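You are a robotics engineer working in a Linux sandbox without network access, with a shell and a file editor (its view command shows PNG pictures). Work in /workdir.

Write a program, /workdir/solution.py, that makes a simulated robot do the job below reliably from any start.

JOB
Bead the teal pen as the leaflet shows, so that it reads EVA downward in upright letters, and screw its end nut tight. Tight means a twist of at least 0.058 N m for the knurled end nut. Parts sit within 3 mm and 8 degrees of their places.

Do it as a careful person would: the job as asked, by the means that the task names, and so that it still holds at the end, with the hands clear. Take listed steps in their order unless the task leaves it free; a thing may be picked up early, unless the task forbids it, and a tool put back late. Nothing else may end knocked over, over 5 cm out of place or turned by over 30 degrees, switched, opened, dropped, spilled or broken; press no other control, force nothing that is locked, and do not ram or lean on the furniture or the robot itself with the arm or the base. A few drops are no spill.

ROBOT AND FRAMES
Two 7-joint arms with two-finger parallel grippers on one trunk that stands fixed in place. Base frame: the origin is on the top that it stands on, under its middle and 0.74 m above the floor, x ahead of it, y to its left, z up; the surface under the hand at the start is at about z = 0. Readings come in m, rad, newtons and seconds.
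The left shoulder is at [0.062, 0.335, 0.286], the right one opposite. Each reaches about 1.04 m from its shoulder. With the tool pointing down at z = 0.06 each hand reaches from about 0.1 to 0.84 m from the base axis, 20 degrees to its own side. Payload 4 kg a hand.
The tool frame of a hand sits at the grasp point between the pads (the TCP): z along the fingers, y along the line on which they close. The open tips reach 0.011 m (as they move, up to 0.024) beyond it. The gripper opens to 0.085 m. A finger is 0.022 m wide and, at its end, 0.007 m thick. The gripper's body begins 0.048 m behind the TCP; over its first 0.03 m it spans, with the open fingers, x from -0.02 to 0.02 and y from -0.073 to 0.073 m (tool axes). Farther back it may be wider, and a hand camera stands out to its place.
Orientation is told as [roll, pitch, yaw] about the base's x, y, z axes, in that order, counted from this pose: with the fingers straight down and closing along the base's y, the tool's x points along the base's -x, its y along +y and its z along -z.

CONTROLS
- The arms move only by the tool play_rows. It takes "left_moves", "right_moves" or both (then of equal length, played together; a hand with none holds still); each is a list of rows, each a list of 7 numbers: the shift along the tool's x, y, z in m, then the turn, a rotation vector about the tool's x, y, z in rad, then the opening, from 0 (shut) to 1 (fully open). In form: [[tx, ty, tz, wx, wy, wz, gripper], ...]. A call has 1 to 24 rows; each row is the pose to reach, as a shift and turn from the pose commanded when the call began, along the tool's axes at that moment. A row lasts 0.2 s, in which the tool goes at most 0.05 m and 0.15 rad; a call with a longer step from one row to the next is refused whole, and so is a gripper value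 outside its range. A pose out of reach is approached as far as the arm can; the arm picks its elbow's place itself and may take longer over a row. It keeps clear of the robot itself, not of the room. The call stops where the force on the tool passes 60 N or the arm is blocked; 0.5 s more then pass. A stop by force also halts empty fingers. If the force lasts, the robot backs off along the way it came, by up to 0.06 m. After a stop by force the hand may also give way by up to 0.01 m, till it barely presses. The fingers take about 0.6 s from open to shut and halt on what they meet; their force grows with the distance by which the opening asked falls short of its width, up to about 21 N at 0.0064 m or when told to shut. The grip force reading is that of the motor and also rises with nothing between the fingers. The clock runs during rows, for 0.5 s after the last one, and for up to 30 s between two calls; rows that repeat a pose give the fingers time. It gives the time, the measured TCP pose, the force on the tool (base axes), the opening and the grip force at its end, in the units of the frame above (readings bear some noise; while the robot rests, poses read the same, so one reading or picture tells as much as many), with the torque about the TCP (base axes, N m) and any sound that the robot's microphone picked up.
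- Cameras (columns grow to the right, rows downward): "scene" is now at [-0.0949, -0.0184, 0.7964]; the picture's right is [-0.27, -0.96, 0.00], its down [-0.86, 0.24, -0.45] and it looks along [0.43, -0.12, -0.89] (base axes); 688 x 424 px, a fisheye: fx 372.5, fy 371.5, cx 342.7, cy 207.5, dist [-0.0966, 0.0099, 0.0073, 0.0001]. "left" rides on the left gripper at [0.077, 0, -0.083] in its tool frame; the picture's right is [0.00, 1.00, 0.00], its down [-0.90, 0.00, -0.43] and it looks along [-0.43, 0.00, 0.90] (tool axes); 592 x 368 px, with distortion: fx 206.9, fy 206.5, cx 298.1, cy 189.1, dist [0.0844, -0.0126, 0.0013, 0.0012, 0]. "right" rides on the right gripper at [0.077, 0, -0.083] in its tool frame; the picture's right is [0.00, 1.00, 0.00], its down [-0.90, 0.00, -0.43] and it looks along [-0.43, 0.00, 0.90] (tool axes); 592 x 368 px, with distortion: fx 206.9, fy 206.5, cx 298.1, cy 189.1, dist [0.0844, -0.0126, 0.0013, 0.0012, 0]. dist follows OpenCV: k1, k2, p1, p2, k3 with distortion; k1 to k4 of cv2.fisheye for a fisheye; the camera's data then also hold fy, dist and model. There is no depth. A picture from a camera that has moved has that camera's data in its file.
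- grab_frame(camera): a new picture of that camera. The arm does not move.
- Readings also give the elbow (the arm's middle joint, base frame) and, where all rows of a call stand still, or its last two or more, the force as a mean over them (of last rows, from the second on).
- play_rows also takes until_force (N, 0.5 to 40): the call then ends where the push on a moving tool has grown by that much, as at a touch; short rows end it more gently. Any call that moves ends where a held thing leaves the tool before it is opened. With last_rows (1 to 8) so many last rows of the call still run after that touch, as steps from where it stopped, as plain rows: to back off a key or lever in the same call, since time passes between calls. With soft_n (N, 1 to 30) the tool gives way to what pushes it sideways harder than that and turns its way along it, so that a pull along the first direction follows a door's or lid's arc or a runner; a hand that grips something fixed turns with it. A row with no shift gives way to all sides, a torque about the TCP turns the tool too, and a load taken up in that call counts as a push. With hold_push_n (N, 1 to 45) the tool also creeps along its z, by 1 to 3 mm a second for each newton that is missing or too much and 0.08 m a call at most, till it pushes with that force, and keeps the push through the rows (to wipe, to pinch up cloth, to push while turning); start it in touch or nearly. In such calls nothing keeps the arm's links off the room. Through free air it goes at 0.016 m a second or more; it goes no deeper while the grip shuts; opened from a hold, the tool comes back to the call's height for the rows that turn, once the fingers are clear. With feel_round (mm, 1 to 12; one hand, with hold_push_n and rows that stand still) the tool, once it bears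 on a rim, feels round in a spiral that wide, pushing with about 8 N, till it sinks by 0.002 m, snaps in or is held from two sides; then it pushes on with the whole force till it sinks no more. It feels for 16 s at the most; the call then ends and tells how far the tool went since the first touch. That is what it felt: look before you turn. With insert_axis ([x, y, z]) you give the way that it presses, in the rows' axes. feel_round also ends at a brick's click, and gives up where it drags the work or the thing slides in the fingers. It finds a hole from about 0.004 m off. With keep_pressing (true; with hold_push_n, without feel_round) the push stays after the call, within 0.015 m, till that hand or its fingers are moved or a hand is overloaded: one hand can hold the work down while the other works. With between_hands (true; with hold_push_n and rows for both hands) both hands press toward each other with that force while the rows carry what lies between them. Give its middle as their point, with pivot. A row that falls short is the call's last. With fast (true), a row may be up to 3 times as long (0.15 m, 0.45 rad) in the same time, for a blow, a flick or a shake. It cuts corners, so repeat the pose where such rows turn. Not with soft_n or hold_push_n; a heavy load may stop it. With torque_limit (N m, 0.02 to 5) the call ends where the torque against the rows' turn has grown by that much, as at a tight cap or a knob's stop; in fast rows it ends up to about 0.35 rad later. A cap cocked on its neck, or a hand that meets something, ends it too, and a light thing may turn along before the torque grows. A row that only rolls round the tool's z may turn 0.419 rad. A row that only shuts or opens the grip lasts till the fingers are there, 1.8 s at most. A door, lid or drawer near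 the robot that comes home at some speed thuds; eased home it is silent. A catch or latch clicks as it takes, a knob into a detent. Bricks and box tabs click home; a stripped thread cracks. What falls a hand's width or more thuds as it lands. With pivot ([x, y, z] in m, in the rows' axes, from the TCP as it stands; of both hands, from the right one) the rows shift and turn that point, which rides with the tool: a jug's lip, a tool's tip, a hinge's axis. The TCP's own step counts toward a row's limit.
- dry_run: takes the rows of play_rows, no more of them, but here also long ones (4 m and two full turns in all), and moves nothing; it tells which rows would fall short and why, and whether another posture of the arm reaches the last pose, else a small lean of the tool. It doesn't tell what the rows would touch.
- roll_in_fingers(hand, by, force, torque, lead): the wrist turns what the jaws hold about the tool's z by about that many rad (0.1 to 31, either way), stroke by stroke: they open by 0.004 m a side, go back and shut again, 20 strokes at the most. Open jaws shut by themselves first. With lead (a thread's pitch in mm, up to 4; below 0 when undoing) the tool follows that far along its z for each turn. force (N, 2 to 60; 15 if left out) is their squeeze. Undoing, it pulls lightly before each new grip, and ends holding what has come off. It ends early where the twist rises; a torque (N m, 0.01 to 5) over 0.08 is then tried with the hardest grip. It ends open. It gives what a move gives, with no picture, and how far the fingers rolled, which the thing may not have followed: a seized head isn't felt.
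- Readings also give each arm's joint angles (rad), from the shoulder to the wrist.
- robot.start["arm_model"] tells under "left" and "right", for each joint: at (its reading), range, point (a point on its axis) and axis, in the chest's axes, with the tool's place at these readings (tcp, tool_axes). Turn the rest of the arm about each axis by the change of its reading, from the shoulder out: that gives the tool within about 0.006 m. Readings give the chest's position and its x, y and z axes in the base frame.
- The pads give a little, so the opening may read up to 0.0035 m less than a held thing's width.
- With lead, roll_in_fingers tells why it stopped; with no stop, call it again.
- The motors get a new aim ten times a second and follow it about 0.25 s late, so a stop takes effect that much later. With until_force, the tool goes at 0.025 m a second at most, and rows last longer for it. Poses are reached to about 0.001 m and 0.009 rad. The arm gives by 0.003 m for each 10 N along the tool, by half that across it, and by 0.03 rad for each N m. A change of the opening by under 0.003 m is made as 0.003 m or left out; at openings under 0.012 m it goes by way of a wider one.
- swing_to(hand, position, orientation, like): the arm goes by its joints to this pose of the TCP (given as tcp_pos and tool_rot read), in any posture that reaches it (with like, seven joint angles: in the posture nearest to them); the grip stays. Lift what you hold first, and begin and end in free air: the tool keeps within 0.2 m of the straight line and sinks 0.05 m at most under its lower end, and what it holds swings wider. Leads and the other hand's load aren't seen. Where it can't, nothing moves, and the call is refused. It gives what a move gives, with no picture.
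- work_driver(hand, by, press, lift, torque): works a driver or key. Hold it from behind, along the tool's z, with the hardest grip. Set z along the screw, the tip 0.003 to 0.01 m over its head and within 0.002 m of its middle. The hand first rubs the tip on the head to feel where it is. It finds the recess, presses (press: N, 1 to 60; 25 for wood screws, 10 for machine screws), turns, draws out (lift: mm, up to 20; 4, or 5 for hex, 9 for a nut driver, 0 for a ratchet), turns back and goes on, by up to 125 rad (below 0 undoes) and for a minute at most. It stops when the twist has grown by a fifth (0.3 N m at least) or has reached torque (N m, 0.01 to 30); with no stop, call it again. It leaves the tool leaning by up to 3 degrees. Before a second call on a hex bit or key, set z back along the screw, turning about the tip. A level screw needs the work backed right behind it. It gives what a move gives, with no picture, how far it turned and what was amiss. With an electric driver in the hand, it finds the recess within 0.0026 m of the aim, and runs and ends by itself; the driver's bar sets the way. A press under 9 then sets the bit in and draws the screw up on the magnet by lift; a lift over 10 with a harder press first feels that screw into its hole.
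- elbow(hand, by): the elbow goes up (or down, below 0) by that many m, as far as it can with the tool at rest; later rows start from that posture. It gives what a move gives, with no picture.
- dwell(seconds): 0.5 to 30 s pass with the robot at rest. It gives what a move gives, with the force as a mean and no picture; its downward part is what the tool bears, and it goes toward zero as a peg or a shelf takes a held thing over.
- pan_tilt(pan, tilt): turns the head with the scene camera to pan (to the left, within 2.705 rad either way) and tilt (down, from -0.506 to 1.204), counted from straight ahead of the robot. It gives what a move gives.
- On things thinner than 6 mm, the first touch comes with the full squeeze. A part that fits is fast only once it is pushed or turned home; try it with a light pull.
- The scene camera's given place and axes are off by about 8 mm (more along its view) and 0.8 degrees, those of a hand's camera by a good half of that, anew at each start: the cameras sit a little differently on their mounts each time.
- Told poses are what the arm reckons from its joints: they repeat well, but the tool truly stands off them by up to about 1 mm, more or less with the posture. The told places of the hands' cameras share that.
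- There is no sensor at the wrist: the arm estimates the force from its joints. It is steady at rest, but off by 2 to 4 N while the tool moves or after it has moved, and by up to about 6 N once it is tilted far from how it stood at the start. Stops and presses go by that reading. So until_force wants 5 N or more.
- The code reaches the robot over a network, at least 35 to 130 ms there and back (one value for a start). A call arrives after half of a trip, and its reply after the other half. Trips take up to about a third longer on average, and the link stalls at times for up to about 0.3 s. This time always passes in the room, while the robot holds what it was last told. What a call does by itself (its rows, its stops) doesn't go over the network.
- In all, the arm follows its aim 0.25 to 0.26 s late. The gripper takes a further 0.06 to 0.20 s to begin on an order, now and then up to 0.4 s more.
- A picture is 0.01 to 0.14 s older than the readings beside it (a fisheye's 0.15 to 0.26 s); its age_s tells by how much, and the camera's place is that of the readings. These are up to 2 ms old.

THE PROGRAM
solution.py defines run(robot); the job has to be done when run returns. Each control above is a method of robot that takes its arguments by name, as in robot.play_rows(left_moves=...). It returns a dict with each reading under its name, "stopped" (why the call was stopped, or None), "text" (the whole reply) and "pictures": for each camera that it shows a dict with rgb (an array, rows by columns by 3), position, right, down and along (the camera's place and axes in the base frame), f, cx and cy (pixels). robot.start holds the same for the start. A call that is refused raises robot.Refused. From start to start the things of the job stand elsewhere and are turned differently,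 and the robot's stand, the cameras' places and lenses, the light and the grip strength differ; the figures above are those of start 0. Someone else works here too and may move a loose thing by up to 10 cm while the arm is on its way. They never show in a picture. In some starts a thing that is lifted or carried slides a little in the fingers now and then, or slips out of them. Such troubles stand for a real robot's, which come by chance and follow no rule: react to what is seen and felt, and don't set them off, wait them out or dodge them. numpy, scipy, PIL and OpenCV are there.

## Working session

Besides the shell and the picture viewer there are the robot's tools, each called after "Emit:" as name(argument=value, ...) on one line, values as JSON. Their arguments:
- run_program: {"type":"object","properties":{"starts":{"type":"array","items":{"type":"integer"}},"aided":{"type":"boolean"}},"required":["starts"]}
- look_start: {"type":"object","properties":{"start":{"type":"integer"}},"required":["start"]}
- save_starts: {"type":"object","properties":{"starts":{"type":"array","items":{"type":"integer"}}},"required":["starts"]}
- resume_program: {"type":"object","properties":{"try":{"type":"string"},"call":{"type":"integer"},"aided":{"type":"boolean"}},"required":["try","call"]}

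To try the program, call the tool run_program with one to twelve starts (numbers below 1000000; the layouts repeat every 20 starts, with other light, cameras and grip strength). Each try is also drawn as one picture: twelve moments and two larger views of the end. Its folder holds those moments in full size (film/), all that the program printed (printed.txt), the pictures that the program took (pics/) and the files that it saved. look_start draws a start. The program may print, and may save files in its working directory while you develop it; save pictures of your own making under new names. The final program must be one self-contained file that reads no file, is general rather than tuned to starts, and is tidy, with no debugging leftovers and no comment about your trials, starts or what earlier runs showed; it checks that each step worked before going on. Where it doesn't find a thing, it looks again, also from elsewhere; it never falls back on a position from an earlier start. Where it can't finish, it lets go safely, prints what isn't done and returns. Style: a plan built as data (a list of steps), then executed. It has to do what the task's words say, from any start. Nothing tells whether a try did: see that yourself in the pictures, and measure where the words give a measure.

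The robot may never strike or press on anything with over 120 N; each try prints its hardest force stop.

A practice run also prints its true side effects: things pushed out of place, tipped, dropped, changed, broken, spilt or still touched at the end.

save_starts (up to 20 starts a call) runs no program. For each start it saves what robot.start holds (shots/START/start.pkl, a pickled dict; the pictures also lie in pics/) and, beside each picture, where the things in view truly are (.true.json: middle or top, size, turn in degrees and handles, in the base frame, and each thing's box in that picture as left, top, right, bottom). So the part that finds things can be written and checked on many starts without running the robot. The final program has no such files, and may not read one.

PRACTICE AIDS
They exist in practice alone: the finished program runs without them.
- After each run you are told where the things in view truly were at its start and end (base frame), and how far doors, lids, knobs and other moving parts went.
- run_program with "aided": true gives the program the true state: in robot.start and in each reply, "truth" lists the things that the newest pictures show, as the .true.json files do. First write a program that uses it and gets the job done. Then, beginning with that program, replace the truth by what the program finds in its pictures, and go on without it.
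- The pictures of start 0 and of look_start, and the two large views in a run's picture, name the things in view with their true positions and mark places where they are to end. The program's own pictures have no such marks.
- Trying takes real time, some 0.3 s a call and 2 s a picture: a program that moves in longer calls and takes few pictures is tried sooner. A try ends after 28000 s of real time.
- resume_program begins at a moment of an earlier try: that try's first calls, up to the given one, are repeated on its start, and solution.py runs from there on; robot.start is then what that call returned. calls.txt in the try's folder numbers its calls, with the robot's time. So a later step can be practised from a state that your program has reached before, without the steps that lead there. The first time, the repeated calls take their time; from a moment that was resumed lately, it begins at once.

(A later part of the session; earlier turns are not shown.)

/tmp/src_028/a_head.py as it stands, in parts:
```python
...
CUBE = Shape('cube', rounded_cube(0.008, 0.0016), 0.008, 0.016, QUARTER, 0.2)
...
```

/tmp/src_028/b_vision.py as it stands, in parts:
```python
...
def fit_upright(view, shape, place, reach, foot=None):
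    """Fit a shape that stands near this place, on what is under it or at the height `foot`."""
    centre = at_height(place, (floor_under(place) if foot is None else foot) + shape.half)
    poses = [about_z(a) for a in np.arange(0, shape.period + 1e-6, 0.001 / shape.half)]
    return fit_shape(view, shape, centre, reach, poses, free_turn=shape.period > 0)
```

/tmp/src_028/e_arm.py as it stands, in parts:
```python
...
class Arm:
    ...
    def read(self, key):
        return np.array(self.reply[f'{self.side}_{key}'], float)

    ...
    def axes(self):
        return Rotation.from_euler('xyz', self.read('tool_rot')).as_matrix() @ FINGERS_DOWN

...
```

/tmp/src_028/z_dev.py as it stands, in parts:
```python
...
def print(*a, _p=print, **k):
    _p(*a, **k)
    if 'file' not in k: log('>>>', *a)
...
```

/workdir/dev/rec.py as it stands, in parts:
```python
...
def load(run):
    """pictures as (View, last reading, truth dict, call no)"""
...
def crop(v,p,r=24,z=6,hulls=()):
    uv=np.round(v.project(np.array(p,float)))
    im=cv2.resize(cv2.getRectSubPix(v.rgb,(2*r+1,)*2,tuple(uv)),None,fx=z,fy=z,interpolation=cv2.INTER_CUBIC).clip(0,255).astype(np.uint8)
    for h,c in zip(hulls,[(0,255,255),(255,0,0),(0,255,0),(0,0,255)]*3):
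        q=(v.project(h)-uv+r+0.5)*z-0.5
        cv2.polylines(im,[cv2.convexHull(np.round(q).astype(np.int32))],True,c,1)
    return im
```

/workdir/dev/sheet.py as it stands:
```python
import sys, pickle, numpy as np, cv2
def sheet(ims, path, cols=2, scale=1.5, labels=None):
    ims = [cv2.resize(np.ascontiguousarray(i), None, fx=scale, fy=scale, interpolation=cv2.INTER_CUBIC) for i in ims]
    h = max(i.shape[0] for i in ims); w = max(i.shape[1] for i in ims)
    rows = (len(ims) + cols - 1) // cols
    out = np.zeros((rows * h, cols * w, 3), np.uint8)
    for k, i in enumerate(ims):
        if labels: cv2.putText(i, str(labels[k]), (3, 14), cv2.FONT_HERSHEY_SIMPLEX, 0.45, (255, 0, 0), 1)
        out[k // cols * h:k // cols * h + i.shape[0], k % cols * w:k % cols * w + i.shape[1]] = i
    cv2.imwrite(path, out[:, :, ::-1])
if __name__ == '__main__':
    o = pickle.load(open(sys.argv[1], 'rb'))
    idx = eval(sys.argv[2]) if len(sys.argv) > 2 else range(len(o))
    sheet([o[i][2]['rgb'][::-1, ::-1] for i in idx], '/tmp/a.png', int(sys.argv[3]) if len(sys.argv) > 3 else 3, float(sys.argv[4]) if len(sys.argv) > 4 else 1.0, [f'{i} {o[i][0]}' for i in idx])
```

Emit:
run_program(starts=[104,105,106,107,108,109,110,111,112,113,114,115], aided=true)

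```text
start 104: the program ran to its end; ended at 543 s after 287 calls; force stops 0; side effects: none; picture: runs/028_start104/film.png
truly, at the start (base frame, m): yellow letter cube middle [0.434, -0.161, 0.02], turned 138.0 degrees; pink letter cube middle [0.457, -0.082, 0.02], turned -81.0 degrees; white letter cube middle [0.368, -0.103, 0.02], turned -148.0 degrees; purple focal bead middle [0.267, 0.188, 0.021], turned -121.0 degrees; knurled end nut middle [0.263, 0.064, 0.02], turned 73.0 degrees; blue letter cube middle [0.415, -0.23, 0.02], turned -104.0 degrees; leaflet middle [0.623, -0.02, 0.133], turned -90.0 degrees; teal pen middle [0.365, -0.02, 0.094], turned -90.0 degrees; green letter cube middle [0.405, 0.11, 0.02], turned -82.0 degrees; grey project board middle [0.365, -0.02, 0.027], turned -90.0 degrees
truly, at the end (base frame, m): yellow letter cube middle [0.363, -0.022, 0.108], turned 179.0 degrees; pink letter cube middle [0.363, -0.023, 0.124], turned -2.0 degrees; white letter cube middle [0.363, -0.023, 0.14], turned 88.0 degrees; purple focal bead middle [0.362, -0.024, 0.157], turned -94.0 degrees; knurled end nut middle [0.362, -0.024, 0.173], turned 98.0 degrees; teal pen middle [0.364, -0.021, 0.094], turned -90.0 degrees; grey project board middle [0.365, -0.02, 0.027], turned -90.0 degrees; blue letter cube middle [0.415, -0.23, 0.02], turned -104.0 degrees; leaflet middle [0.623, -0.02, 0.133], turned -90.0 degrees; green letter cube middle [0.405, 0.11, 0.02], turned -82.0 degrees
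inspect the pen: the right arm fell short of a pose
inspect the pen: the right arm fell short of a pose
inspect the pen: the right arm fell short of a pose
inspect the pen: the right arm fell short of a pose
inspect the pen: the right arm fell short of a pose
inspect the pen: the right arm fell short of a pose
inspect the pen: the right arm fell short of a pose
clear the hands: the right arm fell short of a pose
clear the hands: the right arm fell short of a pose
clear the hands: the right arm fell short of a pose
inspect the pen: the right arm fell short of a pose
clear the hands: the right arm fell short of a pose
clear the hands: the right arm fell short of a pose
clear the hands: the right arm fell short of a pose
inspect the pen: the right arm fell short of a pose
clear the hands: the right arm fell short of a pose
clear the hands: the right arm fell short of a pose
clear the hands: the right arm fell short of a pose
inspect the pen: the right arm fell short of a pose
clear the hands: the right arm fell short of a pose
clear the hands: the right arm fell short of a pose
clear the hands: the right arm fell short of a pose
inspect the pen: the right arm fell short of a pose
clear the hands: the right arm fell short of a pose
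clear the hands: the right arm fell short of a pose
clear the hands: the right arm fell short of a pose
inspect the pen: the right arm fell short of a pose
clear the hands: the right arm fell short of a pose
clear the hands: the right arm fell short of a pose
clear the hands: the right arm fell short of a pose
inspect the pen: the right arm fell short of a pose
clear the hands: the right arm fell short of a pose
clear the hands: the right arm fell short of a pose
clear the hands: the right arm fell short of a pose
inspect the pen: the right arm fell short of a pose
clear the hands: the right arm fell short of a pose
Done.

start 105: the program ran to its end; ended at 761 s after 490 calls; force stops 0; side effects: none; picture: runs/028_start105/film.png
truly, at the start (base frame, m): yellow letter cube middle [0.414, -0.075, 0.02], turned -20.0 degrees; pink letter cube middle [0.416, 0.126, 0.02], turned -28.0 degrees; white letter cube middle [0.476, -0.173, 0.02], turned -113.0 degrees; purple focal bead middle [0.301, -0.036, 0.021], turned -129.0 degrees; knurled end nut middle [0.25, 0.143, 0.02], turned -52.0 degrees; teal pen middle [0.365, -0.07, 0.094], turned -90.0 degrees; green letter cube middle [0.405, 0.06, 0.02], turned -82.0 degrees; grey project board middle [0.365, -0.07, 0.027], turned -90.0 degrees; blue letter cube middle [0.415, -0.28, 0.02], turned -104.0 degrees; leaflet middle [0.624, -0.017, 0.133], turned -90.0 degrees
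truly, at the end (base frame, m): yellow letter cube middle [0.413, -0.171, 0.02], turned -99.0 degrees; pink letter cube middle [0.365, -0.07, 0.108], turned 0.0 degrees; white letter cube middle [0.476, -0.173, 0.02], turned -113.0 degrees; purple focal bead middle [0.301, -0.036, 0.021], turned -129.0 degrees; knurled end nut middle [0.25, 0.143, 0.02], turned -52.0 degrees; teal pen middle [0.365, -0.07, 0.094], turned -90.0 degrees; grey project board middle [0.365, -0.07, 0.027], turned -90.0 degrees; green letter cube middle [0.405, 0.06, 0.02], turned -82.0 degrees; leaflet middle [0.624, -0.017, 0.133], turned -90.0 degrees; blue letter cube middle [0.415, -0.28, 0.02], turned -104.0 degrees
thread the A: the right arm was stopped: the held thing left the tool
thread the V: the pink V cube is not on the pen
thread the V: the pink V cube was not found
thread the V: the pink V cube was not found
thread the V: the pink V cube is no longer where it was seen
thread the V: the pink V cube is no longer where it was seen
thread the V: the pink V cube is no longer where it was seen
thread the V: the pink V cube is no longer where it was seen
thread the V: the pink V cube is no longer where it was seen
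thread the V: the pink V cube is no longer where it was seen
thread the V: the pink V cube was not found
thread the V: the pink V cube is no longer where it was seen
thread the V: the pink V cube is no longer where it was seen
thread the V: the pink V cube is no longer where it was seen
thread the V: the pink V cube is no longer where it was seen
thread the V: the pink V cube is no longer where it was seen
Not done: thread the V, thread the E, thread the focal bead, start the end nut, run the nut down, tighten the nut, line up the letters, inspect the pen, take the hands clear

start 106: the program ran to its end; ended at 591 s after 315 calls; force stops 0; side effects: none; picture: runs/028_start106/film.png
truly, at the start (base frame, m): yellow letter cube middle [0.391, -0.2, 0.02], turned 180.0 degrees; pink letter cube middle [0.382, 0.111, 0.02], turned 98.0 degrees; white letter cube middle [0.334, -0.113, 0.02], turned -5.0 degrees; purple focal bead middle [0.24, -0.143, 0.021], turned 156.0 degrees; knurled end nut middle [0.208, 0.082, 0.02], turned -25.0 degrees; teal pen middle [0.315, -0.07, 0.094], turned -90.0 degrees; blue letter cube middle [0.365, -0.28, 0.02], turned -104.0 degrees; leaflet middle [0.573, -0.07, 0.133], turned -90.0 degrees; green letter cube middle [0.355, 0.06, 0.02], turned -82.0 degrees; grey project board middle [0.315, -0.07, 0.027], turned -90.0 degrees
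truly, at the end (base frame, m): yellow letter cube middle [0.315, -0.071, 0.108], turned -177.0 degrees; pink letter cube middle [0.315, -0.071, 0.124], turned -177.0 degrees; white letter cube middle [0.315, -0.071, 0.14], turned -178.0 degrees; purple focal bead middle [0.315, -0.071, 0.157], turned -172.0 degrees; knurled end nut middle [0.315, -0.071, 0.173], turned 4.0 degrees; teal pen middle [0.315, -0.071, 0.094], turned -87.0 degrees; leaflet middle [0.573, -0.07, 0.133], turned -90.0 degrees; grey project board middle [0.315, -0.07, 0.027], turned -90.0 degrees; green letter cube middle [0.355, 0.06, 0.02], turned -82.0 degrees; blue letter cube middle [0.365, -0.28, 0.02], turned -104.0 degrees
thread the E: the white E cube is no longer where it was seen
thread the E: the right arm was stopped: the held thing left the tool
inspect the pen: the right arm fell short of a pose
clear the hands: the right arm fell short of a pose
clear the hands: the right arm fell short of a pose
clear the hands: the right arm fell short of a pose
inspect the pen: the right arm fell short of a pose
clear the hands: the right arm fell short of a pose
clear the hands: the right arm fell short of a pose
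clear the hands: the right arm fell short of a pose
inspect the pen: the right arm fell short of a pose
clear the hands: the right arm fell short of a pose
clear the hands: the right arm fell short of a pose
clear the hands: the right arm fell short of a pose
inspect the pen: the right arm fell short of a pose
clear the hands: the right arm fell short of a pose
clear the hands: the right arm fell short of a pose
clear the hands: the right arm fell short of a pose
inspect the pen: the right arm fell short of a pose
clear the hands: the right arm fell short of a pose
clear the hands: the right arm fell short of a pose
clear the hands: the right arm fell short of a pose
inspect the pen: the right arm fell short of a pose
clear the hands: the right arm fell short of a pose
clear the hands: the right arm fell short of a pose
clear the hands: the right arm fell short of a pose
inspect the pen: the right arm fell short of a pose
clear the hands: the right arm fell short of a pose
clear the hands: the right arm fell short of a pose
clear the hands: the right arm fell short of a pose
inspect the pen: the right arm fell short of a pose
clear the hands: the right arm fell short of a pose
clear the hands: the right arm fell short of a pose
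clear the hands: the right arm fell short of a pose
inspect the pen: the right arm fell short of a pose
clear the hands: the right arm fell short of a pose
clear the hands: the right arm fell short of a pose
Done.

start 107: the program ran to its end; ended at 789 s after 461 calls; force stops 0; side effects: none; picture: runs/028_start107/film.png
truly, at the start (base frame, m): yellow letter cube middle [0.465, -0.143, 0.02], turned 70.0 degrees; pink letter cube middle [0.355, 0.081, 0.02], turned -164.0 degrees; white letter cube middle [0.406, -0.184, 0.02], turned -26.0 degrees; purple focal bead middle [0.242, 0.127, 0.021], turned 153.0 degrees; knurled end nut middle [0.289, -0.25, 0.02], turned 14.0 degrees; blue letter cube middle [0.415, -0.28, 0.02], turned -104.0 degrees; teal pen middle [0.365, -0.07, 0.094], turned -90.0 degrees; green letter cube middle [0.405, 0.06, 0.02], turned -82.0 degrees; grey project board middle [0.365, -0.07, 0.027], turned -90.0 degrees; leaflet middle [0.623, -0.07, 0.133], turned -90.0 degrees
truly, at the end (base frame, m): yellow letter cube middle [0.365, -0.072, 0.108], turned 91.0 degrees; pink letter cube middle [0.365, -0.073, 0.124], turned -89.0 degrees; white letter cube middle [0.365, -0.073, 0.14], turned 1.0 degrees; purple focal bead middle [0.365, -0.073, 0.157], turned -158.0 degrees; knurled end nut middle [0.365, -0.074, 0.173], turned -112.0 degrees; teal pen middle [0.365, -0.072, 0.094], turned -87.0 degrees; grey project board middle [0.365, -0.07, 0.027], turned -90.0 degrees; leaflet middle [0.623, -0.07, 0.133], turned -90.0 degrees; green letter cube middle [0.405, 0.06, 0.02], turned -82.0 degrees; blue letter cube middle [0.415, -0.28, 0.02], turned -104.0 degrees
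thread the A: the yellow A cube is no longer where it was seen
thread the A: the right arm was stopped: the held thing left the tool
start the end nut: the right arm was stopped: the held thing left the tool
start the end nut: the left arm did not get into its posture
start the end nut: the right arm was stopped: the held thing left the tool
start the end nut: the right arm was stopped: the held thing left the tool
start the end nut: the right arm was stopped: the held thing left the tool
start the end nut: the right arm was stopped: the held thing left the tool
Done.

start 108: the program ran to its end; ended at 472 s after 201 calls; force stops 0; side effects: none; picture: runs/028_start108/film.png
truly, at the start (base frame, m): yellow letter cube middle [0.309, 0.195, 0.02], turned 66.0 degrees; pink letter cube middle [0.292, 0.125, 0.02], turned 46.0 degrees; white letter cube middle [0.383, 0.051, 0.02], turned 57.0 degrees; leaflet middle [0.58, 0.017, 0.133], turned -91.0 degrees; teal pen middle [0.315, 0.03, 0.094], turned -90.0 degrees; blue letter cube middle [0.365, -0.18, 0.02], turned -104.0 degrees; grey project board middle [0.315, 0.03, 0.027], turned -90.0 degrees; green letter cube middle [0.355, 0.16, 0.02], turned -82.0 degrees
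truly, at the end (base frame, m): yellow letter cube middle [0.315, 0.029, 0.108], turned 91.0 degrees; pink letter cube middle [0.315, 0.028, 0.124], turned 91.0 degrees; white letter cube middle [0.315, 0.028, 0.14], turned -90.0 degrees; purple focal bead middle [0.315, 0.028, 0.157], turned 0.0 degrees; knurled end nut middle [0.315, 0.028, 0.173], turned 90.0 degrees; teal pen middle [0.315, 0.029, 0.094], turned -89.0 degrees; blue letter cube middle [0.365, -0.18, 0.02], turned -104.0 degrees; leaflet middle [0.58, 0.017, 0.133], turned -91.0 degrees; grey project board middle [0.315, 0.03, 0.027], turned -90.0 degrees; green letter cube middle [0.355, 0.16, 0.02], turned -82.0 degrees; second window handle middle [0.729, 0.506, 0.637], turned to 0.0 degrees (shut 0.0, open 90.0)
truly, parts that move: second window handle turns from 0 (shut) to 90 (open) degrees: 0 at the start, 0 to 0 on the way, 0 at the end
Done.

start 109: the program ran to its end; ended at 575 s after 314 calls; force stops 0; side effects: none; picture: runs/028_start109/film.png
truly, at the start (base frame, m): yellow letter cube middle [0.374, -0.223, 0.02], turned -134.0 degrees; pink letter cube middle [0.387, 0.042, 0.02], turned -78.0 degrees; white letter cube middle [0.474, -0.042, 0.02], turned -30.0 degrees; purple focal bead middle [0.285, 0.125, 0.021], turned -103.0 degrees; knurled end nut middle [0.232, -0.064, 0.02], turned -83.0 degrees; blue letter cube middle [0.415, -0.23, 0.02], turned -104.0 degrees; teal pen middle [0.365, -0.02, 0.094], turned -90.0 degrees; green letter cube middle [0.405, 0.11, 0.02], turned -82.0 degrees; grey project board middle [0.365, -0.02, 0.027], turned -90.0 degrees; leaflet middle [0.632, 0.067, 0.133], turned -90.0 degrees
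truly, at the end (base frame, m): yellow letter cube middle [0.365, -0.023, 0.108], turned -90.0 degrees; pink letter cube middle [0.365, -0.023, 0.124], turned -90.0 degrees; white letter cube middle [0.365, -0.024, 0.14], turned 88.0 degrees; purple focal bead middle [0.365, -0.024, 0.157], turned -70.0 degrees; knurled end nut middle [0.365, -0.025, 0.173], turned -60.0 degrees; teal pen middle [0.365, -0.022, 0.094], turned -92.0 degrees; grey project board middle [0.365, -0.02, 0.027], turned -90.0 degrees; blue letter cube middle [0.415, -0.23, 0.02], turned -104.0 degrees; green letter cube middle [0.405, 0.11, 0.02], turned -82.0 degrees; leaflet middle [0.632, 0.067, 0.133], turned -90.0 degrees
thread the A: the yellow A cube is no longer where it was seen
inspect the pen: the right arm fell short of a pose
inspect the pen: the right arm fell short of a pose
inspect the pen: the right arm fell short of a pose
inspect the pen: the right arm fell short of a pose
inspect the pen: the right arm fell short of a pose
inspect the pen: the right arm fell short of a pose
inspect the pen: the right arm fell short of a pose
clear the hands: the right arm fell short of a pose
clear the hands: the right arm fell short of a pose
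clear the hands: the right arm fell short of a pose
inspect the pen: the right arm fell short of a pose
clear the hands: the right arm fell short of a pose
clear the hands: the right arm fell short of a pose
clear the hands: the right arm fell short of a pose
inspect the pen: the right arm fell short of a pose
clear the hands: the right arm fell short of a pose
clear the hands: the right arm fell short of a pose
clear the hands: the right arm fell short of a pose
inspect the pen: the right arm fell short of a pose
clear the hands: the right arm fell short of a pose
clear the hands: the right arm fell short of a pose
clear the hands: the right arm fell short of a pose
inspect the pen: the right arm fell short of a pose
clear the hands: the right arm fell short of a pose
clear the hands: the right arm fell short of a pose
clear the hands: the right arm fell short of a pose
inspect the pen: the right arm fell short of a pose
clear the hands: the right arm fell short of a pose
clear the hands: the right arm fell short of a pose
clear the hands: the right arm fell short of a pose
inspect the pen: the right arm fell short of a pose
clear the hands: the right arm fell short of a pose
clear the hands: the right arm fell short of a pose
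clear the hands: the right arm fell short of a pose
inspect the pen: the right arm fell short of a pose
clear the hands: the right arm fell short of a pose
Done.

start 110: the program ran to its end; ended at 456 s after 198 calls; force stops 0; side effects: none; picture: runs/028_start110/film.png
truly, at the start (base frame, m): yellow letter cube middle [0.405, -0.14, 0.02], turned 170.0 degrees; pink letter cube middle [0.414, 0.047, 0.02], turned -52.0 degrees; white letter cube middle [0.286, -0.193, 0.02], turned -16.0 degrees; purple focal bead middle [0.233, 0.082, 0.021], turned -36.0 degrees; knurled end nut middle [0.234, 0.231, 0.02], turned -14.0 degrees; blue letter cube middle [0.365, -0.18, 0.02], turned -104.0 degrees; teal pen middle [0.315, 0.03, 0.094], turned -90.0 degrees; leaflet middle [0.579, 0.028, 0.133], turned -91.0 degrees; green letter cube middle [0.355, 0.16, 0.02], turned -82.0 degrees; grey project board middle [0.315, 0.03, 0.027], turned -90.0 degrees
truly, at the end (base frame, m): yellow letter cube middle [0.317, 0.03, 0.108], turned -178.0 degrees; pink letter cube middle [0.317, 0.029, 0.124], turned 2.0 degrees; white letter cube middle [0.317, 0.029, 0.14], turned -1.0 degrees; purple focal bead middle [0.317, 0.029, 0.157], turned -7.0 degrees; knurled end nut middle [0.316, 0.029, 0.173], turned 12.0 degrees; teal pen middle [0.316, 0.029, 0.094], turned -88.0 degrees; blue letter cube middle [0.365, -0.18, 0.02], turned -104.0 degrees; leaflet middle [0.579, 0.028, 0.133], turned -91.0 degrees; grey project board middle [0.315, 0.03, 0.027], turned -90.0 degrees; green letter cube middle [0.355, 0.16, 0.02], turned -82.0 degrees
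Done.

start 111: the program ran to its end; ended at 558 s after 268 calls; force stops 0; side effects: none; picture: runs/028_start111/film.png
truly, at the start (base frame, m): yellow letter cube middle [0.456, -0.037, 0.02], turned 106.0 degrees; pink letter cube middle [0.338, -0.071, 0.02], turned -157.0 degrees; white letter cube middle [0.46, 0.087, 0.02], turned 51.0 degrees; purple focal bead middle [0.306, 0.092, 0.021], turned 70.0 degrees; knurled end nut middle [0.243, -0.142, 0.02], turned -127.0 degrees; teal pen middle [0.365, 0.03, 0.094], turned -90.0 degrees; blue letter cube middle [0.415, -0.18, 0.02], turned -104.0 degrees; green letter cube middle [0.405, 0.16, 0.02], turned -82.0 degrees; grey project board middle [0.365, 0.03, 0.027], turned -90.0 degrees; leaflet middle [0.626, 0.042, 0.133], turned -91.0 degrees
truly, at the end (base frame, m): yellow letter cube middle [0.364, 0.032, 0.108], turned -179.0 degrees; pink letter cube middle [0.364, 0.032, 0.124], turned -89.0 degrees; white letter cube middle [0.364, 0.032, 0.14], turned 180.0 degrees; purple focal bead middle [0.364, 0.032, 0.157], turned 98.0 degrees; knurled end nut middle [0.364, 0.032, 0.173], turned 99.0 degrees; teal pen middle [0.365, 0.031, 0.094], turned -88.0 degrees; blue letter cube middle [0.415, -0.18, 0.02], turned -104.0 degrees; grey project board middle [0.365, 0.03, 0.027], turned -90.0 degrees; leaflet middle [0.626, 0.042, 0.133], turned -91.0 degrees; green letter cube middle [0.405, 0.16, 0.02], turned -82.0 degrees
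thread the E: the white E cube is no longer where it was seen
start the end nut: the right arm was stopped: the held thing left the tool
Done.

start 112: the program ran to its end; ended at 513 s after 240 calls; force stops 0; side effects: none; picture: runs/028_start112/film.png
truly, at the start (base frame, m): yellow letter cube middle [0.429, 0.058, 0.02], turned 84.0 degrees; pink letter cube middle [0.396, 0.128, 0.02], turned 68.0 degrees; white letter cube middle [0.364, 0.086, 0.02], turned -13.0 degrees; purple focal bead middle [0.266, 0.107, 0.021], turned 84.0 degrees; knurled end nut middle [0.293, -0.253, 0.02], turned 86.0 degrees; teal pen middle [0.365, 0.03, 0.094], turned -90.0 degrees; blue letter cube middle [0.415, -0.18, 0.02], turned -104.0 degrees; green letter cube middle [0.405, 0.16, 0.02], turned -82.0 degrees; grey project board middle [0.365, 0.03, 0.027], turned -90.0 degrees; leaflet middle [0.629, 0.049, 0.133], turned -92.0 degrees
truly, at the end (base frame, m): yellow letter cube middle [0.364, 0.029, 0.108], turned -91.0 degrees; pink letter cube middle [0.364, 0.028, 0.124], turned 178.0 degrees; white letter cube middle [0.364, 0.028, 0.14], turned -2.0 degrees; purple focal bead middle [0.365, 0.028, 0.157], turned 111.0 degrees; knurled end nut middle [0.365, 0.027, 0.173], turned 109.0 degrees; teal pen middle [0.365, 0.029, 0.094], turned -90.0 degrees; blue letter cube middle [0.415, -0.18, 0.02], turned -104.0 degrees; grey project board middle [0.365, 0.03, 0.027], turned -90.0 degrees; leaflet middle [0.629, 0.049, 0.133], turned -92.0 degrees; green letter cube middle [0.405, 0.16, 0.02], turned -82.0 degrees
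Done.

start 113: the program ran to its end; ended at 598 s after 325 calls; force stops 0; side effects: none; picture: runs/028_start113/film.png
truly, at the start (base frame, m): yellow letter cube middle [0.445, -0.176, 0.02], turned 149.0 degrees; pink letter cube middle [0.345, -0.115, 0.02], turned 26.0 degrees; white letter cube middle [0.345, -0.004, 0.02], turned 98.0 degrees; purple focal bead middle [0.295, 0.079, 0.021], turned 139.0 degrees; knurled end nut middle [0.281, 0.132, 0.02], turned -70.0 degrees; blue letter cube middle [0.415, -0.28, 0.02], turned -104.0 degrees; leaflet middle [0.628, -0.122, 0.133], turned -91.0 degrees; green letter cube middle [0.405, 0.06, 0.02], turned -82.0 degrees; teal pen middle [0.365, -0.07, 0.094], turned -90.0 degrees; grey project board middle [0.365, -0.07, 0.027], turned -90.0 degrees
truly, at the end (base frame, m): yellow letter cube middle [0.364, -0.072, 0.108], turned -176.0 degrees; pink letter cube middle [0.364, -0.072, 0.124], turned 93.0 degrees; white letter cube middle [0.364, -0.072, 0.14], turned 93.0 degrees; purple focal bead middle [0.364, -0.073, 0.157], turned 173.0 degrees; knurled end nut middle [0.363, -0.073, 0.173], turned -46.0 degrees; teal pen middle [0.364, -0.071, 0.094], turned -87.0 degrees; grey project board middle [0.365, -0.07, 0.027], turned -90.0 degrees; green letter cube middle [0.405, 0.06, 0.02], turned -82.0 degrees; leaflet middle [0.628, -0.122, 0.133], turned -91.0 degrees; blue letter cube middle [0.415, -0.28, 0.02], turned -104.0 degrees
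thread the E: the right arm was stopped: the held thing left the tool
thread the E: the right arm was stopped: the held thing left the tool
inspect the pen: the right arm fell short of a pose
clear the hands: the right arm fell short of a pose
clear the hands: the right arm fell short of a pose
clear the hands: the right arm fell short of a pose
inspect the pen: the right arm fell short of a pose
clear the hands: the right arm fell short of a pose
clear the hands: the right arm fell short of a pose
clear the hands: the right arm fell short of a pose
inspect the pen: the right arm fell short of a pose
clear the hands: the right arm fell short of a pose
clear the hands: the right arm fell short of a pose
clear the hands: the right arm fell short of a pose
inspect the pen: the right arm fell short of a pose
clear the hands: the right arm fell short of a pose
clear the hands: the right arm fell short of a pose
clear the hands: the right arm fell short of a pose
inspect the pen: the right arm fell short of a pose
clear the hands: the right arm fell short of a pose
clear the hands: the right arm fell short of a pose
clear the hands: the right arm fell short of a pose
inspect the pen: the right arm fell short of a pose
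clear the hands: the right arm fell short of a pose
clear the hands: the right arm fell short of a pose
clear the hands: the right arm fell short of a pose
inspect the pen: the right arm fell short of a pose
clear the hands: the right arm fell short of a pose
clear the hands: the right arm fell short of a pose
clear the hands: the right arm fell short of a pose
inspect the pen: the right arm fell short of a pose
clear the hands: the right arm fell short of a pose
clear the hands: the right arm fell short of a pose
Done.

start 114: the program ran to its end; ended at 568 s after 300 calls; force stops 0; side effects: none; picture: runs/028_start114/film.png
truly, at the start (base frame, m): yellow letter cube middle [0.384, -0.08, 0.02], turned -114.0 degrees; pink letter cube middle [0.349, 0.135, 0.02], turned -152.0 degrees; white letter cube middle [0.419, 0.052, 0.02], turned 3.0 degrees; purple focal bead middle [0.242, -0.159, 0.021], turned -18.0 degrees; knurled end nut middle [0.302, -0.083, 0.02], turned -117.0 degrees; green letter cube middle [0.405, 0.11, 0.02], turned -82.0 degrees; teal pen middle [0.365, -0.02, 0.094], turned -90.0 degrees; blue letter cube middle [0.415, -0.23, 0.02], turned -104.0 degrees; leaflet middle [0.623, -0.02, 0.133], turned -90.0 degrees; grey project board middle [0.365, -0.02, 0.027], turned -90.0 degrees
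truly, at the end (base frame, m): yellow letter cube middle [0.366, -0.022, 0.108], turned -91.0 degrees; pink letter cube middle [0.367, -0.023, 0.124], turned -91.0 degrees; white letter cube middle [0.367, -0.023, 0.14], turned -1.0 degrees; purple focal bead middle [0.367, -0.023, 0.157], turned 13.0 degrees; knurled end nut middle [0.368, -0.024, 0.173], turned -111.0 degrees; teal pen middle [0.366, -0.022, 0.094], turned -91.0 degrees; grey project board middle [0.365, -0.02, 0.027], turned -90.0 degrees; blue letter cube middle [0.415, -0.23, 0.02], turned -104.0 degrees; leaflet middle [0.623, -0.02, 0.133], turned -90.0 degrees; green letter cube middle [0.405, 0.11, 0.02], turned -82.0 degrees
inspect the pen: the right arm fell short of a pose
inspect the pen: the right arm fell short of a pose
inspect the pen: the right arm fell short of a pose
inspect the pen: the right arm fell short of a pose
inspect the pen: the right arm fell short of a pose
inspect the pen: the right arm fell short of a pose
inspect the pen: the right arm fell short of a pose
clear the hands: the right arm fell short of a pose
clear the hands: the right arm fell short of a pose
clear the hands: the right arm fell short of a pose
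inspect the pen: the right arm fell short of a pose
clear the hands: the right arm fell short of a pose
clear the hands: the right arm fell short of a pose
clear the hands: the right arm fell short of a pose
inspect the pen: the right arm fell short of a pose
clear the hands: the right arm fell short of a pose
clear the hands: the right arm fell short of a pose
clear the hands: the right arm fell short of a pose
inspect the pen: the right arm fell short of a pose
clear the hands: the right arm fell short of a pose
clear the hands: the right arm fell short of a pose
clear the hands: the right arm fell short of a pose
inspect the pen: the right arm fell short of a pose
clear the hands: the right arm fell short of a pose
clear the hands: the right arm fell short of a pose
clear the hands: the right arm fell short of a pose
inspect the pen: the right arm fell short of a pose
clear the hands: the right arm fell short of a pose
clear the hands: the right arm fell short of a pose
clear the hands: the right arm fell short of a pose
inspect the pen: the right arm fell short of a pose
clear the hands: the right arm fell short of a pose
Done.

start 115: the program ran to its end; ended at 491 s after 230 calls; force stops 0; side effects: none; picture: runs/028_start115/film.png
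truly, at the start (base frame, m): yellow letter cube middle [0.358, 0.137, 0.02], turned 150.0 degrees; pink letter cube middle [0.343, -0.001, 0.02], turned -128.0 degrees; white letter cube middle [0.438, 0.155, 0.02], turned 48.0 degrees; purple focal bead middle [0.295, 0.218, 0.021], turned -79.0 degrees; knurled end nut middle [0.288, -0.145, 0.02], turned -140.0 degrees; teal pen middle [0.365, 0.08, 0.094], turned -90.0 degrees; blue letter cube middle [0.415, -0.13, 0.02], turned -104.0 degrees; green letter cube middle [0.405, 0.21, 0.02], turned -82.0 degrees; grey project board middle [0.365, 0.08, 0.027], turned -90.0 degrees; leaflet middle [0.627, 0.077, 0.133], turned -89.0 degrees
truly, at the end (base frame, m): yellow letter cube middle [0.365, 0.079, 0.108], turned -180.0 degrees; pink letter cube middle [0.365, 0.079, 0.124], turned -90.0 degrees; white letter cube middle [0.365, 0.079, 0.14], turned 90.0 degrees; purple focal bead middle [0.365, 0.079, 0.157], turned -49.0 degrees; knurled end nut middle [0.365, 0.079, 0.173], turned -116.0 degrees; teal pen middle [0.365, 0.079, 0.094], turned -89.0 degrees; blue letter cube middle [0.415, -0.13, 0.02], turned -104.0 degrees; grey project board middle [0.365, 0.08, 0.027], turned -90.0 degrees; leaflet middle [0.627, 0.077, 0.133], turned -89.0 degrees
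Done.
```

```bash
cd /workdir; echo == 104; grep -n " roll \| free \| turn \|square\|>>>\|!" runs/028_start104/log.txt | cut -c1-200 | head -24; echo == 105; sed -n 1,40p runs/028_start105/log.txt | cut -c1-200; echo == 107; grep -n -B8 -A4 "did not get into" runs/028_start107/log.txt | cut -c1-220
```

```text
== 104
98:c163 p48 t231 turn [0.3641 -0.0193 0.1954] [1.30 -0.30 4.10] -0.024 None
99:c164 p48 t236 turn [0.3634 -0.0202 0.195] [0.30 0.10 4.00] -2.173 None
101:c168 p48 t244 free [0 0.0003 -0.0016]
102:c170 p48 t281    ! ['fingers rolled: 7.994', 'strokes: 4']
103:c170 p48 t281 roll [0.3639 -0.0191 0.1916] None 7.994 -1.417
104:c173 p49 t317    ! ['fingers rolled: 7.994', 'strokes: 4']
105:c173 p49 t317 roll [0.3645 -0.0209 0.193] None 7.994 -2.971
106:c176 p50 t364    ! ['fingers rolled: 7.994', 'strokes: 4']
107:c176 p50 t364 roll [0.3649 -0.021 0.1931] None 7.994 -1.731
108:c179 p51 t400    ! ['fingers rolled: 7.994', 'strokes: 4']
109:c179 p51 t400 roll [0.3645 -0.0221 0.1934] None 7.994 -3.054
110:c182 p52 t424    ! ['fingers rolled: 0.838', 'strokes: 2', 'stopped: the twist at the wrist rose to the torque asked for']
111:c182 p52 t424 roll [0.3641 -0.0218 0.1944] the twist at the wrist rose to the torque asked for 0.838 -0.375
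112:c184 p53 t437    ! ['fingers rolled: 0.279', 'strokes: 2', 'stopped: the twist at the wrist rose to the torque asked for']
113:c184 p53 t437 roll [0.3644 -0.0216 0.1942] the twist at the wrist rose to the torque asked for 0.279 -0.784
115:c190 p54 t446 square 0.0159 [0.0007 0.0023 0.116] [2.40 -4.00 2.30]
117:c193 p54 t450 square 0.0155 [-0.0006 0.0025 0.1318] [1.30 -3.20 0.90]
118:c200 p54 t469    ! ['right hand out of reach, approached as far as the arm can: row 4 (row 4: joint 6, 7 at its end (1 is at the sh']
119:c201 p54 t470    ! ['right hand out of reach, approached as far as the arm can: row 1 (row 1: joint 6, 7 at its end (1 is at the sh']
120:c201 p54 t470 >>> inspect the pen: the right arm fell short of a pose
121:c202 p54 t471    ! ['right hand out of reach, approached as far as the arm can: row 1 (row 1: joint 6, 7 at its end (1 is at the sh']
122:c203 p54 t472    ! ['right hand out of reach, approached as far as the arm can: row 1 (row 1: joint 6, 7 at its end (1 is at the sh']
123:c204 p54 t473    ! ['right hand out of reach, approached as far as the arm can: row 1 (row 1: joint 6, 7 at its end (1 is at the sh']
124:c205 p54 t473    ! ['right hand out of reach, approached as far as the arm can: row 1 (row 1: joint 6, 7 at its end (1 is at the sh']
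== 105
c14 p4 t37 mount [-0.79 2.47 -3.51 12.36 -1.52 3.02] scatter 0.1786 [('ye', 5), ('pi', 4), ('wh', 5), ('gr', 4), ('bl', 5), ('pu', 5), ('en', 4)]
c14 p4 t37 stock ye0 pi0 wh0 gr0 bl0 pu0 en0 7
c16 p5 t47 block 2.004 [-0.74 1.02]
c16 p5 t47 stock ye0 pi0 wh2 gr0 bl0 pu1 en1 7
c20 p5 t52 grasp yellow A cube [-0.361 0.6 0 0.034 0 0] [0.4135 -0.073 0.02]
c21 p6 t52 letter [0.97 0.97 0.40 0.41 0.42 0.41]
c21 p6 t52 close 3.346 misfit 0.08702 moved [1.49 -1.18] [69.59 0.00]
c24 p7 t55 letter [0.96 0.96 0.38 0.39 0.41 0.38]
c24 p7 t55 close 3.32 misfit 0.1612 moved [0.4289 0.0705] [70.32 0.00]
c24 p7 t55 at [0.82 0.07 -0.20]
c25 p7 t57 shut 0.0159 [-1.50 1.70 -0.80]
c29 p7 t64    ! ['heard: thud', 'stopped in row 7 (right hand): the held thing left the tool; the commanded pose is now the measured one']
c29 p7 t64 >>> thread the A: the right arm was stopped: the held thing left the tool
c34 p9 t68 on pen ye [1.80 1.59] [-7.70 0.33 2.53] 10.82 [0.44 -6.65]
c36 p10 t70 block 1.931 [-1.21 0.20]
c36 p10 t70 stock pi0 wh1 gr0 bl0 pu1 en0 7
c39 p10 t74 grasp pink V cube [-0.52 0.00 0.00 0.03 1.00 0.00] [0.4144 0.1262 0.02]
c40 p11 t74 letter [1.30 0.92 0.54 0.68 0.53 0.69]
c40 p11 t74 close 2.693 misfit 0.1248 moved [2.45 1.01] [61.91 0.00]
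c43 p12 t77 letter [1.31 0.84 0.53 0.64 0.53 0.71]
c43 p12 t77 close 2.695 misfit 0.04494 moved [-0.2507 0.0678] [61.33 0.00]
c43 p12 t77 at [0.21 -0.71 -0.18]
c44 p12 t79 shut 0.0159 [-1.60 0.90 -0.60]
c49 p14 t87 block 1.912 [-0.5993 0.4322]
c49 p14 t87 rod 2.411 [0.6 0.2]
c49 p14 t87 held 3.689 [-0 0.5493 0.3974] 0.0159
c52 p15 t90 held 3.812 [0 0.4681 0.3931] 0.0159
c52 p15 t90 hover [0.6566 -0.0448 -0.2572]
c55 p16 t92 held 3.732 [-0 0.4876 0.3987] 0.0159
c55 p16 t92 hover [0.1654 -0.2964 0.0441]
c56 p16 t94 sunk 9.356 False [-1.20 0.70 0.20]
c57 p16 t97 seat -2.256 False [-1.30 -0.10 -0.40]
c63 p18 t102 on pen pi [2.23 2.06] [0.06 -0.09 -18.58] 0.009943 [2.90 -2.42]
c63 p18 t102 >>> thread the V: the pink V cube is not on the pen
c67 p20 t105 on pen pi [2.22 2.05] [-0.33 -0.64 -17.77] 0.01091 [1.77 4.69]
c69 p21 t106 block 2.003 [-0.85 0.26]
c69 p21 t106 stock wh1 gr0 bl0 pu1 en1 6
c72 p22 t112 block 1.977 [0.4729 -0.3539]
c72 p22 t112 stock wh2 gr0 bl0 pu0 en0 6
c74 p23 t118 block 1.933 [-0.1583 0.0745]
== 107
121-c209 p56 t277 grasp end nut [-0.52 0.00 0.00 0.03 1.00 0.00] [0.3619 -0.2191 0.0195]
122-c210 p57 t277 nut 2.071 1.84
123-c210 p57 t277 close 2.071 misfit 1.875 moved [0.87 0.55] [-0 0]
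124-c213 p58 t279 nut 2.06 1.989
125-c213 p58 t279 close 2.06 misfit 4.517 moved [0.0706 -0.235] [-0 0]
126-c213 p58 t279 at [-1.12 -0.01 -0.27]
127-c214 p58 t281 shut 0.0137 [0.20 -1.40 1.90]
128-c217 p58 t286    ! ['heard: thud', 'stopped (right hand): the held thing left the tool; the commanded pose is now the measured one']
129:c217 p58 t286 >>> start the end nut: the left arm did not get into its posture
130-c220 p58 t292 set down [0.3351 0.1108 0.0382] [0.00 0.00 0.00 0.03 1.00 0.00]
131-c228 p60 t301 on pen en [1.62 1.70] [4.51 0.06 -18.49] 31 [0 0]
132-c230 p61 t302 block 1.645 [-0.0975 0.3751]
133-c230 p61 t302 stock gr0 bl0 en0 3
```

```bash
cd /workdir; cat > /tmp/a8.py <<'EOF'
exec(open('/workdir/dev/rec.py').read())
P,rec=load('028_start105')
ims=[]
for i in (8,9):
    v,last,T,c=P[i]
    print({k:t['centre'] for k,t in T.items() if k in('yellow','teal')})
    f=fit_upright(v,CUBE,np.array([0.365,-0.07,0.172]),0.006,0.1)
    ims.append(crop(v,[0.365,-0.07,0.108],40,5,[f.centre+CUBE.points@f.axes.T]))
sheet(ims,'/tmp/s.png',2,1,['8','9'])
start,rec=pickle.load(open('runs/028_start104/rec.pkl','rb'))
for i,(k,kw,r) in enumerate(rec):
    if 160<=i+1<=203 and 'right_tool_rot' in r: print(i+1,k,'R' if 'right_moves' in kw else '',np.round(r['right_tool_rot'],2),np.round(r['right_joint angles'],2),np.round(r['right_tcp_pos'],3))
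EOF
python3 /tmp/a8.py; grep -h "on pen" runs/02[68]_*/log.txt | awk '{$1=$2=$3="";print}' | cut -c1-90 | sort -k4 | head -40
```

```text
{'yellow': [0.413, -0.171, 0.02], 'teal': [0.365, -0.07, 0.094]}
{'yellow': [0.413, -0.171, 0.02], 'teal': [0.365, -0.07, 0.094]}
160 play_rows R [0. 0. 0.] [ 0.48  0.45 -0.45  1.7   0.22  1.04  2.14] [ 0.36 -0.02  0.2 ]
162 play_rows R [0. 0. 0.] [ 0.48  0.45 -0.45  1.71  0.22  1.03  2.14] [ 0.36 -0.02  0.2 ]
163 play_rows R [ 0.   0.  -2.4] [ 0.86  0.41  0.08  1.73 -0.03  1.   -0.02] [ 0.36 -0.02  0.2 ]
164 play_rows R [-0.    0.    1.48] [ 1.23  0.45  0.62  1.74 -0.29  1.04 -2.17] [ 0.36 -0.02  0.2 ]
165 play_rows R [ 0.   -0.    1.48] [ 1.23  0.44  0.62  1.74 -0.29  1.05 -2.16] [ 0.36 -0.02  0.2 ]
166 play_rows R [ 0.   -0.    1.48] [ 1.22  0.45  0.62  1.74 -0.3   1.04 -2.16] [ 0.36 -0.02  0.2 ]
167 play_rows R [ 0.   -0.    1.48] [ 1.22  0.45  0.61  1.74 -0.3   1.04 -2.16] [ 0.36 -0.02  0.19]
168 play_rows R [-0.01 -0.   -2.39] [ 0.08  0.74 -1.22  1.7   0.72  1.23 -0.71] [ 0.36 -0.02  0.19]
169 play_rows R [-0.01 -0.   -2.4 ] [ 0.08  0.74 -1.21  1.7   0.72  1.23 -0.72] [ 0.36 -0.02  0.19]
170 roll_in_fingers  [ 0.   -0.01  2.17] [ 1.27  0.47  0.7   1.74 -0.35  1.06 -1.42] [ 0.36 -0.02  0.19]
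172 play_rows R [ 0.   -0.01  2.17] [ 1.27  0.47  0.7   1.74 -0.35  1.06 -1.42] [ 0.36 -0.02  0.19]
173 roll_in_fingers  [ 0.01 -0.    0.46] [ 1.44  0.55  1.    1.75 -0.51  1.12 -2.97] [ 0.36 -0.02  0.19]
175 play_rows R [ 0.01 -0.    0.46] [ 1.46  0.56  1.03  1.75 -0.53  1.13 -2.95] [ 0.36 -0.02  0.19]
176 roll_in_fingers  [0.01 0.   1.88] [ 1.26  0.47  0.68  1.74 -0.33  1.06 -1.73] [ 0.36 -0.02  0.19]
178 play_rows R [-0.    0.    1.87] [ 1.27  0.46  0.68  1.74 -0.32  1.06 -1.74] [ 0.36 -0.02  0.19]
179 roll_in_fingers  [ 0.   -0.    0.16] [ 1.59  0.71  1.32  1.76 -0.73  1.26 -3.05] [ 0.36 -0.02  0.19]
181 play_rows R [-0.   -0.    0.16] [ 1.59  0.72  1.34  1.75 -0.73  1.28 -3.05] [ 0.36 -0.02  0.2 ]
182 roll_in_fingers  [ 0.    0.   -2.91] [ 1.07  0.42  0.39  1.74 -0.18  1.02 -0.38] [ 0.36 -0.02  0.19]
184 roll_in_fingers  [-0.    0.    2.92] [ 1.13  0.43  0.49  1.74 -0.23  1.02 -0.78] [ 0.36 -0.02  0.19]
186 play_rows R [-0.    0.    2.92] [ 1.13  0.43  0.49  1.74 -0.23  1.02 -0.78] [ 0.36 -0.02  0.19]
187 play_rows R [-0.    0.    2.92] [ 1.14  0.39  0.5   1.69 -0.21  1.11 -0.81] [ 0.36 -0.02  0.23]
188 play_rows  [-0.    0.    2.92] [ 1.14  0.39  0.5   1.69 -0.21  1.11 -0.81] [ 0.36 -0.02  0.23]
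189 play_rows  [-0.    0.    2.92] [ 1.14  0.39  0.5   1.69 -0.21  1.11 -0.81] [ 0.36 -0.02  0.23]
190 play_rows  [-0.    0.    2.92] [ 1.14  0.39  0.5   1.69 -0.21  1.11 -0.81] [ 0.36 -0.02  0.23]
191 play_rows  [-0.    0.    2.92] [ 1.14  0.39  0.5   1.69 -0.21  1.11 -0.81] [ 0.36 -0.02  0.23]
192 play_rows  [-0.    0.    2.92] [ 1.14  0.39  0.5   1.69 -0.21  1.11 -0.81] [ 0.36 -0.02  0.23]
193 play_rows  [-0.    0.    2.92] [ 1.14  0.39  0.5   1.69 -0.21  1.11 -0.81] [ 0.36 -0.02  0.23]
194 play_rows  [-0.    0.    2.92] [ 1.14  0.39  0.5   1.69 -0.21  1.11 -0.81] [ 0.36 -0.02  0.23]
195 play_rows  [-0.    0.    2.92] [ 1.14  0.39  0.5   1.69 -0.21  1.11 -0.81] [ 0.36 -0.02  0.23]
196 play_rows  [-0.    0.    2.92] [ 1.14  0.39  0.5   1.69 -0.21  1.11 -0.81] [ 0.36 -0.02  0.23]
197 play_rows  [-0.    0.    2.92] [ 1.14  0.39  0.5   1.69 -0.21  1.11 -0.81] [ 0.36 -0.02  0.23]
198 play_rows R [ 0.   -0.   -0.94] [ 0.79  0.4  -0.04  1.63  0.02  1.11  1.36] [ 0.36 -0.01  0.23]
199 play_rows R [ 0.   -0.    1.46] [ 0.13  0.81 -1.35  1.57  0.8   1.41  3.06] [0.36 0.01 0.23]
200 play_rows R [-0.   -0.    1.85] [ 0.24  1.35 -2.06  1.57  1.32  2.05  3.06] [0.36 0.01 0.23]
201 play_rows R [-0.   -0.    1.86] [ 0.24  1.35 -2.06  1.58  1.32  2.05  3.06] [0.36 0.01 0.23]
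202 play_rows R [-0.   -0.    1.86] [ 0.24  1.35 -2.06  1.58  1.32  2.05  3.06] [0.36 0.01 0.22]
203 play_rows R [-0.   -0.    1.86] [ 0.24  1.35 -2.06  1.58  1.32  2.05  3.06] [0.36 0.01 0.22]
   on pen en [1.55 1.60] [1.93 -0.62 -18.43] 26.28 [0 0]
   on pen en [1.56 1.66] [1.62 -0.27 -18.66] 26.43 [0 0]
   on pen en [1.57 1.67] [1.51 -0.11 -18.62] 26.36 [0 0]
   on pen ye [1.59 1.60] [-7.77 0.47 5.82] 5.336 [0.37 -5.09]
   on pen en [1.59 1.71] [2.40 0.60 -18.98] 26.65 [0 0]
   on pen en [1.60 1.66] [4.44 0.14 -17.47] 31 [0 0]
   on pen en [1.60 1.67] [5.02 -0.10 -19.14] 31 [0 0]
   on pen en [1.61 1.58] [1.85 -0.77 -17.82] 30.72 [0 0]
   on pen en [1.61 1.69] [3.57 -0.43 -17.42] 31 [0 0]
   on pen en [1.62 1.69] [3.43 0.03 -16.33] 31 [0 0]
   on pen en [1.62 1.70] [4.51 0.06 -18.49] 31 [0 0]
   on pen en [1.62 1.72] [4.26 0.29 -17.67] 31 [0 0]
   on pen en [1.64 1.69] [-0.10 -1.10 -17.36] 26.15 [0 0]
   on pen en [1.65 1.57] [2.22 -1.01 -18.80] 30.46 [0 0]
   on pen wh [1.68 1.50] [0.25 0.28 -17.25] 8.593 [-1.97 3.18]
   on pen ye [1.69 1.51] [-8.15 1.13 4.05] 12.8 [-2.96 -12.27]
   on pen wh [1.71 1.65] [-1.05 0.29 1.12] 1.527 [0.6675 0.4576]
   on pen en [1.74 1.81] [1.44 -1.29 -19.40] 28.84 [0 0]
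   on pen en [1.74 1.82] [1.10 -1.15 -19.02] 29.13 [0 0]
   on pen en [1.74 1.85] [1.28 -1.07 -19.84] 28.43 [0 0]
   on pen pu [1.75 1.69] [1.91 -1.30 -19.21] 31 [0 0]
   on pen en [1.75 1.84] [1.83 -1.25 -19.96] 29.02 [0 0]
   on pen en [1.76 1.85] [1.22 -1.31 -18.84] 29.5 [0 0]
   on pen pu [1.77 1.68] [1.68 -1.69 -19.32] 31 [0 0]
   on pen en [1.77 1.81] [1.63 -1.23 -19.32] 28.16 [0 0]
   on pen pu [1.78 1.64] [8.63 -1.56 -19.51] 27.7 [0 0]
   on pen pu [1.78 1.71] [1.66 -1.50 -18.72] 31 [0 0]
   on pen pu [1.79 1.51] [8.74 -1.41 -20.02] 25.3 [0 0]
   on pen pu [1.79 1.69] [1.35 -1.35 -18.15] 31 [0 0]
   on pen pu [1.79 1.73] [1.55 -1.48 -18.51] 31 [0 0]
   on pen en [1.79 1.81] [1.27 -1.12 -18.93] 28.28 [0 0]
   on pen ye [1.80 1.59] [-7.70 0.33 2.53] 10.82 [0.44 -6.65]
   on pen pu [1.80 1.69] [1.60 -1.56 -18.50] 31 [0 0]
   on pen pu [1.81 1.67] [1.50 -1.57 -18.54] 31 [0 0]
   on pen pu [1.82 1.62] [8.27 -1.49 -19.32] 27.23 [0 0]
   on pen wh [1.82 1.76] [-0.03 0.22 -18.13] 12.26 [-4.31 3.57]
   on pen pu [1.84 1.68] [8.54 -1.55 -20.08] 31 [0 0]
   on pen pu [1.84 1.70] [8.49 -1.50 -19.42] 29.7 [0 0]
   on pen pu [1.85 1.62] [8.35 -1.45 -19.85] 26.97 [0 0]
   on pen pu [1.87 1.63] [8.78 -1.47 -19.90] 27.34 [0 0]
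```

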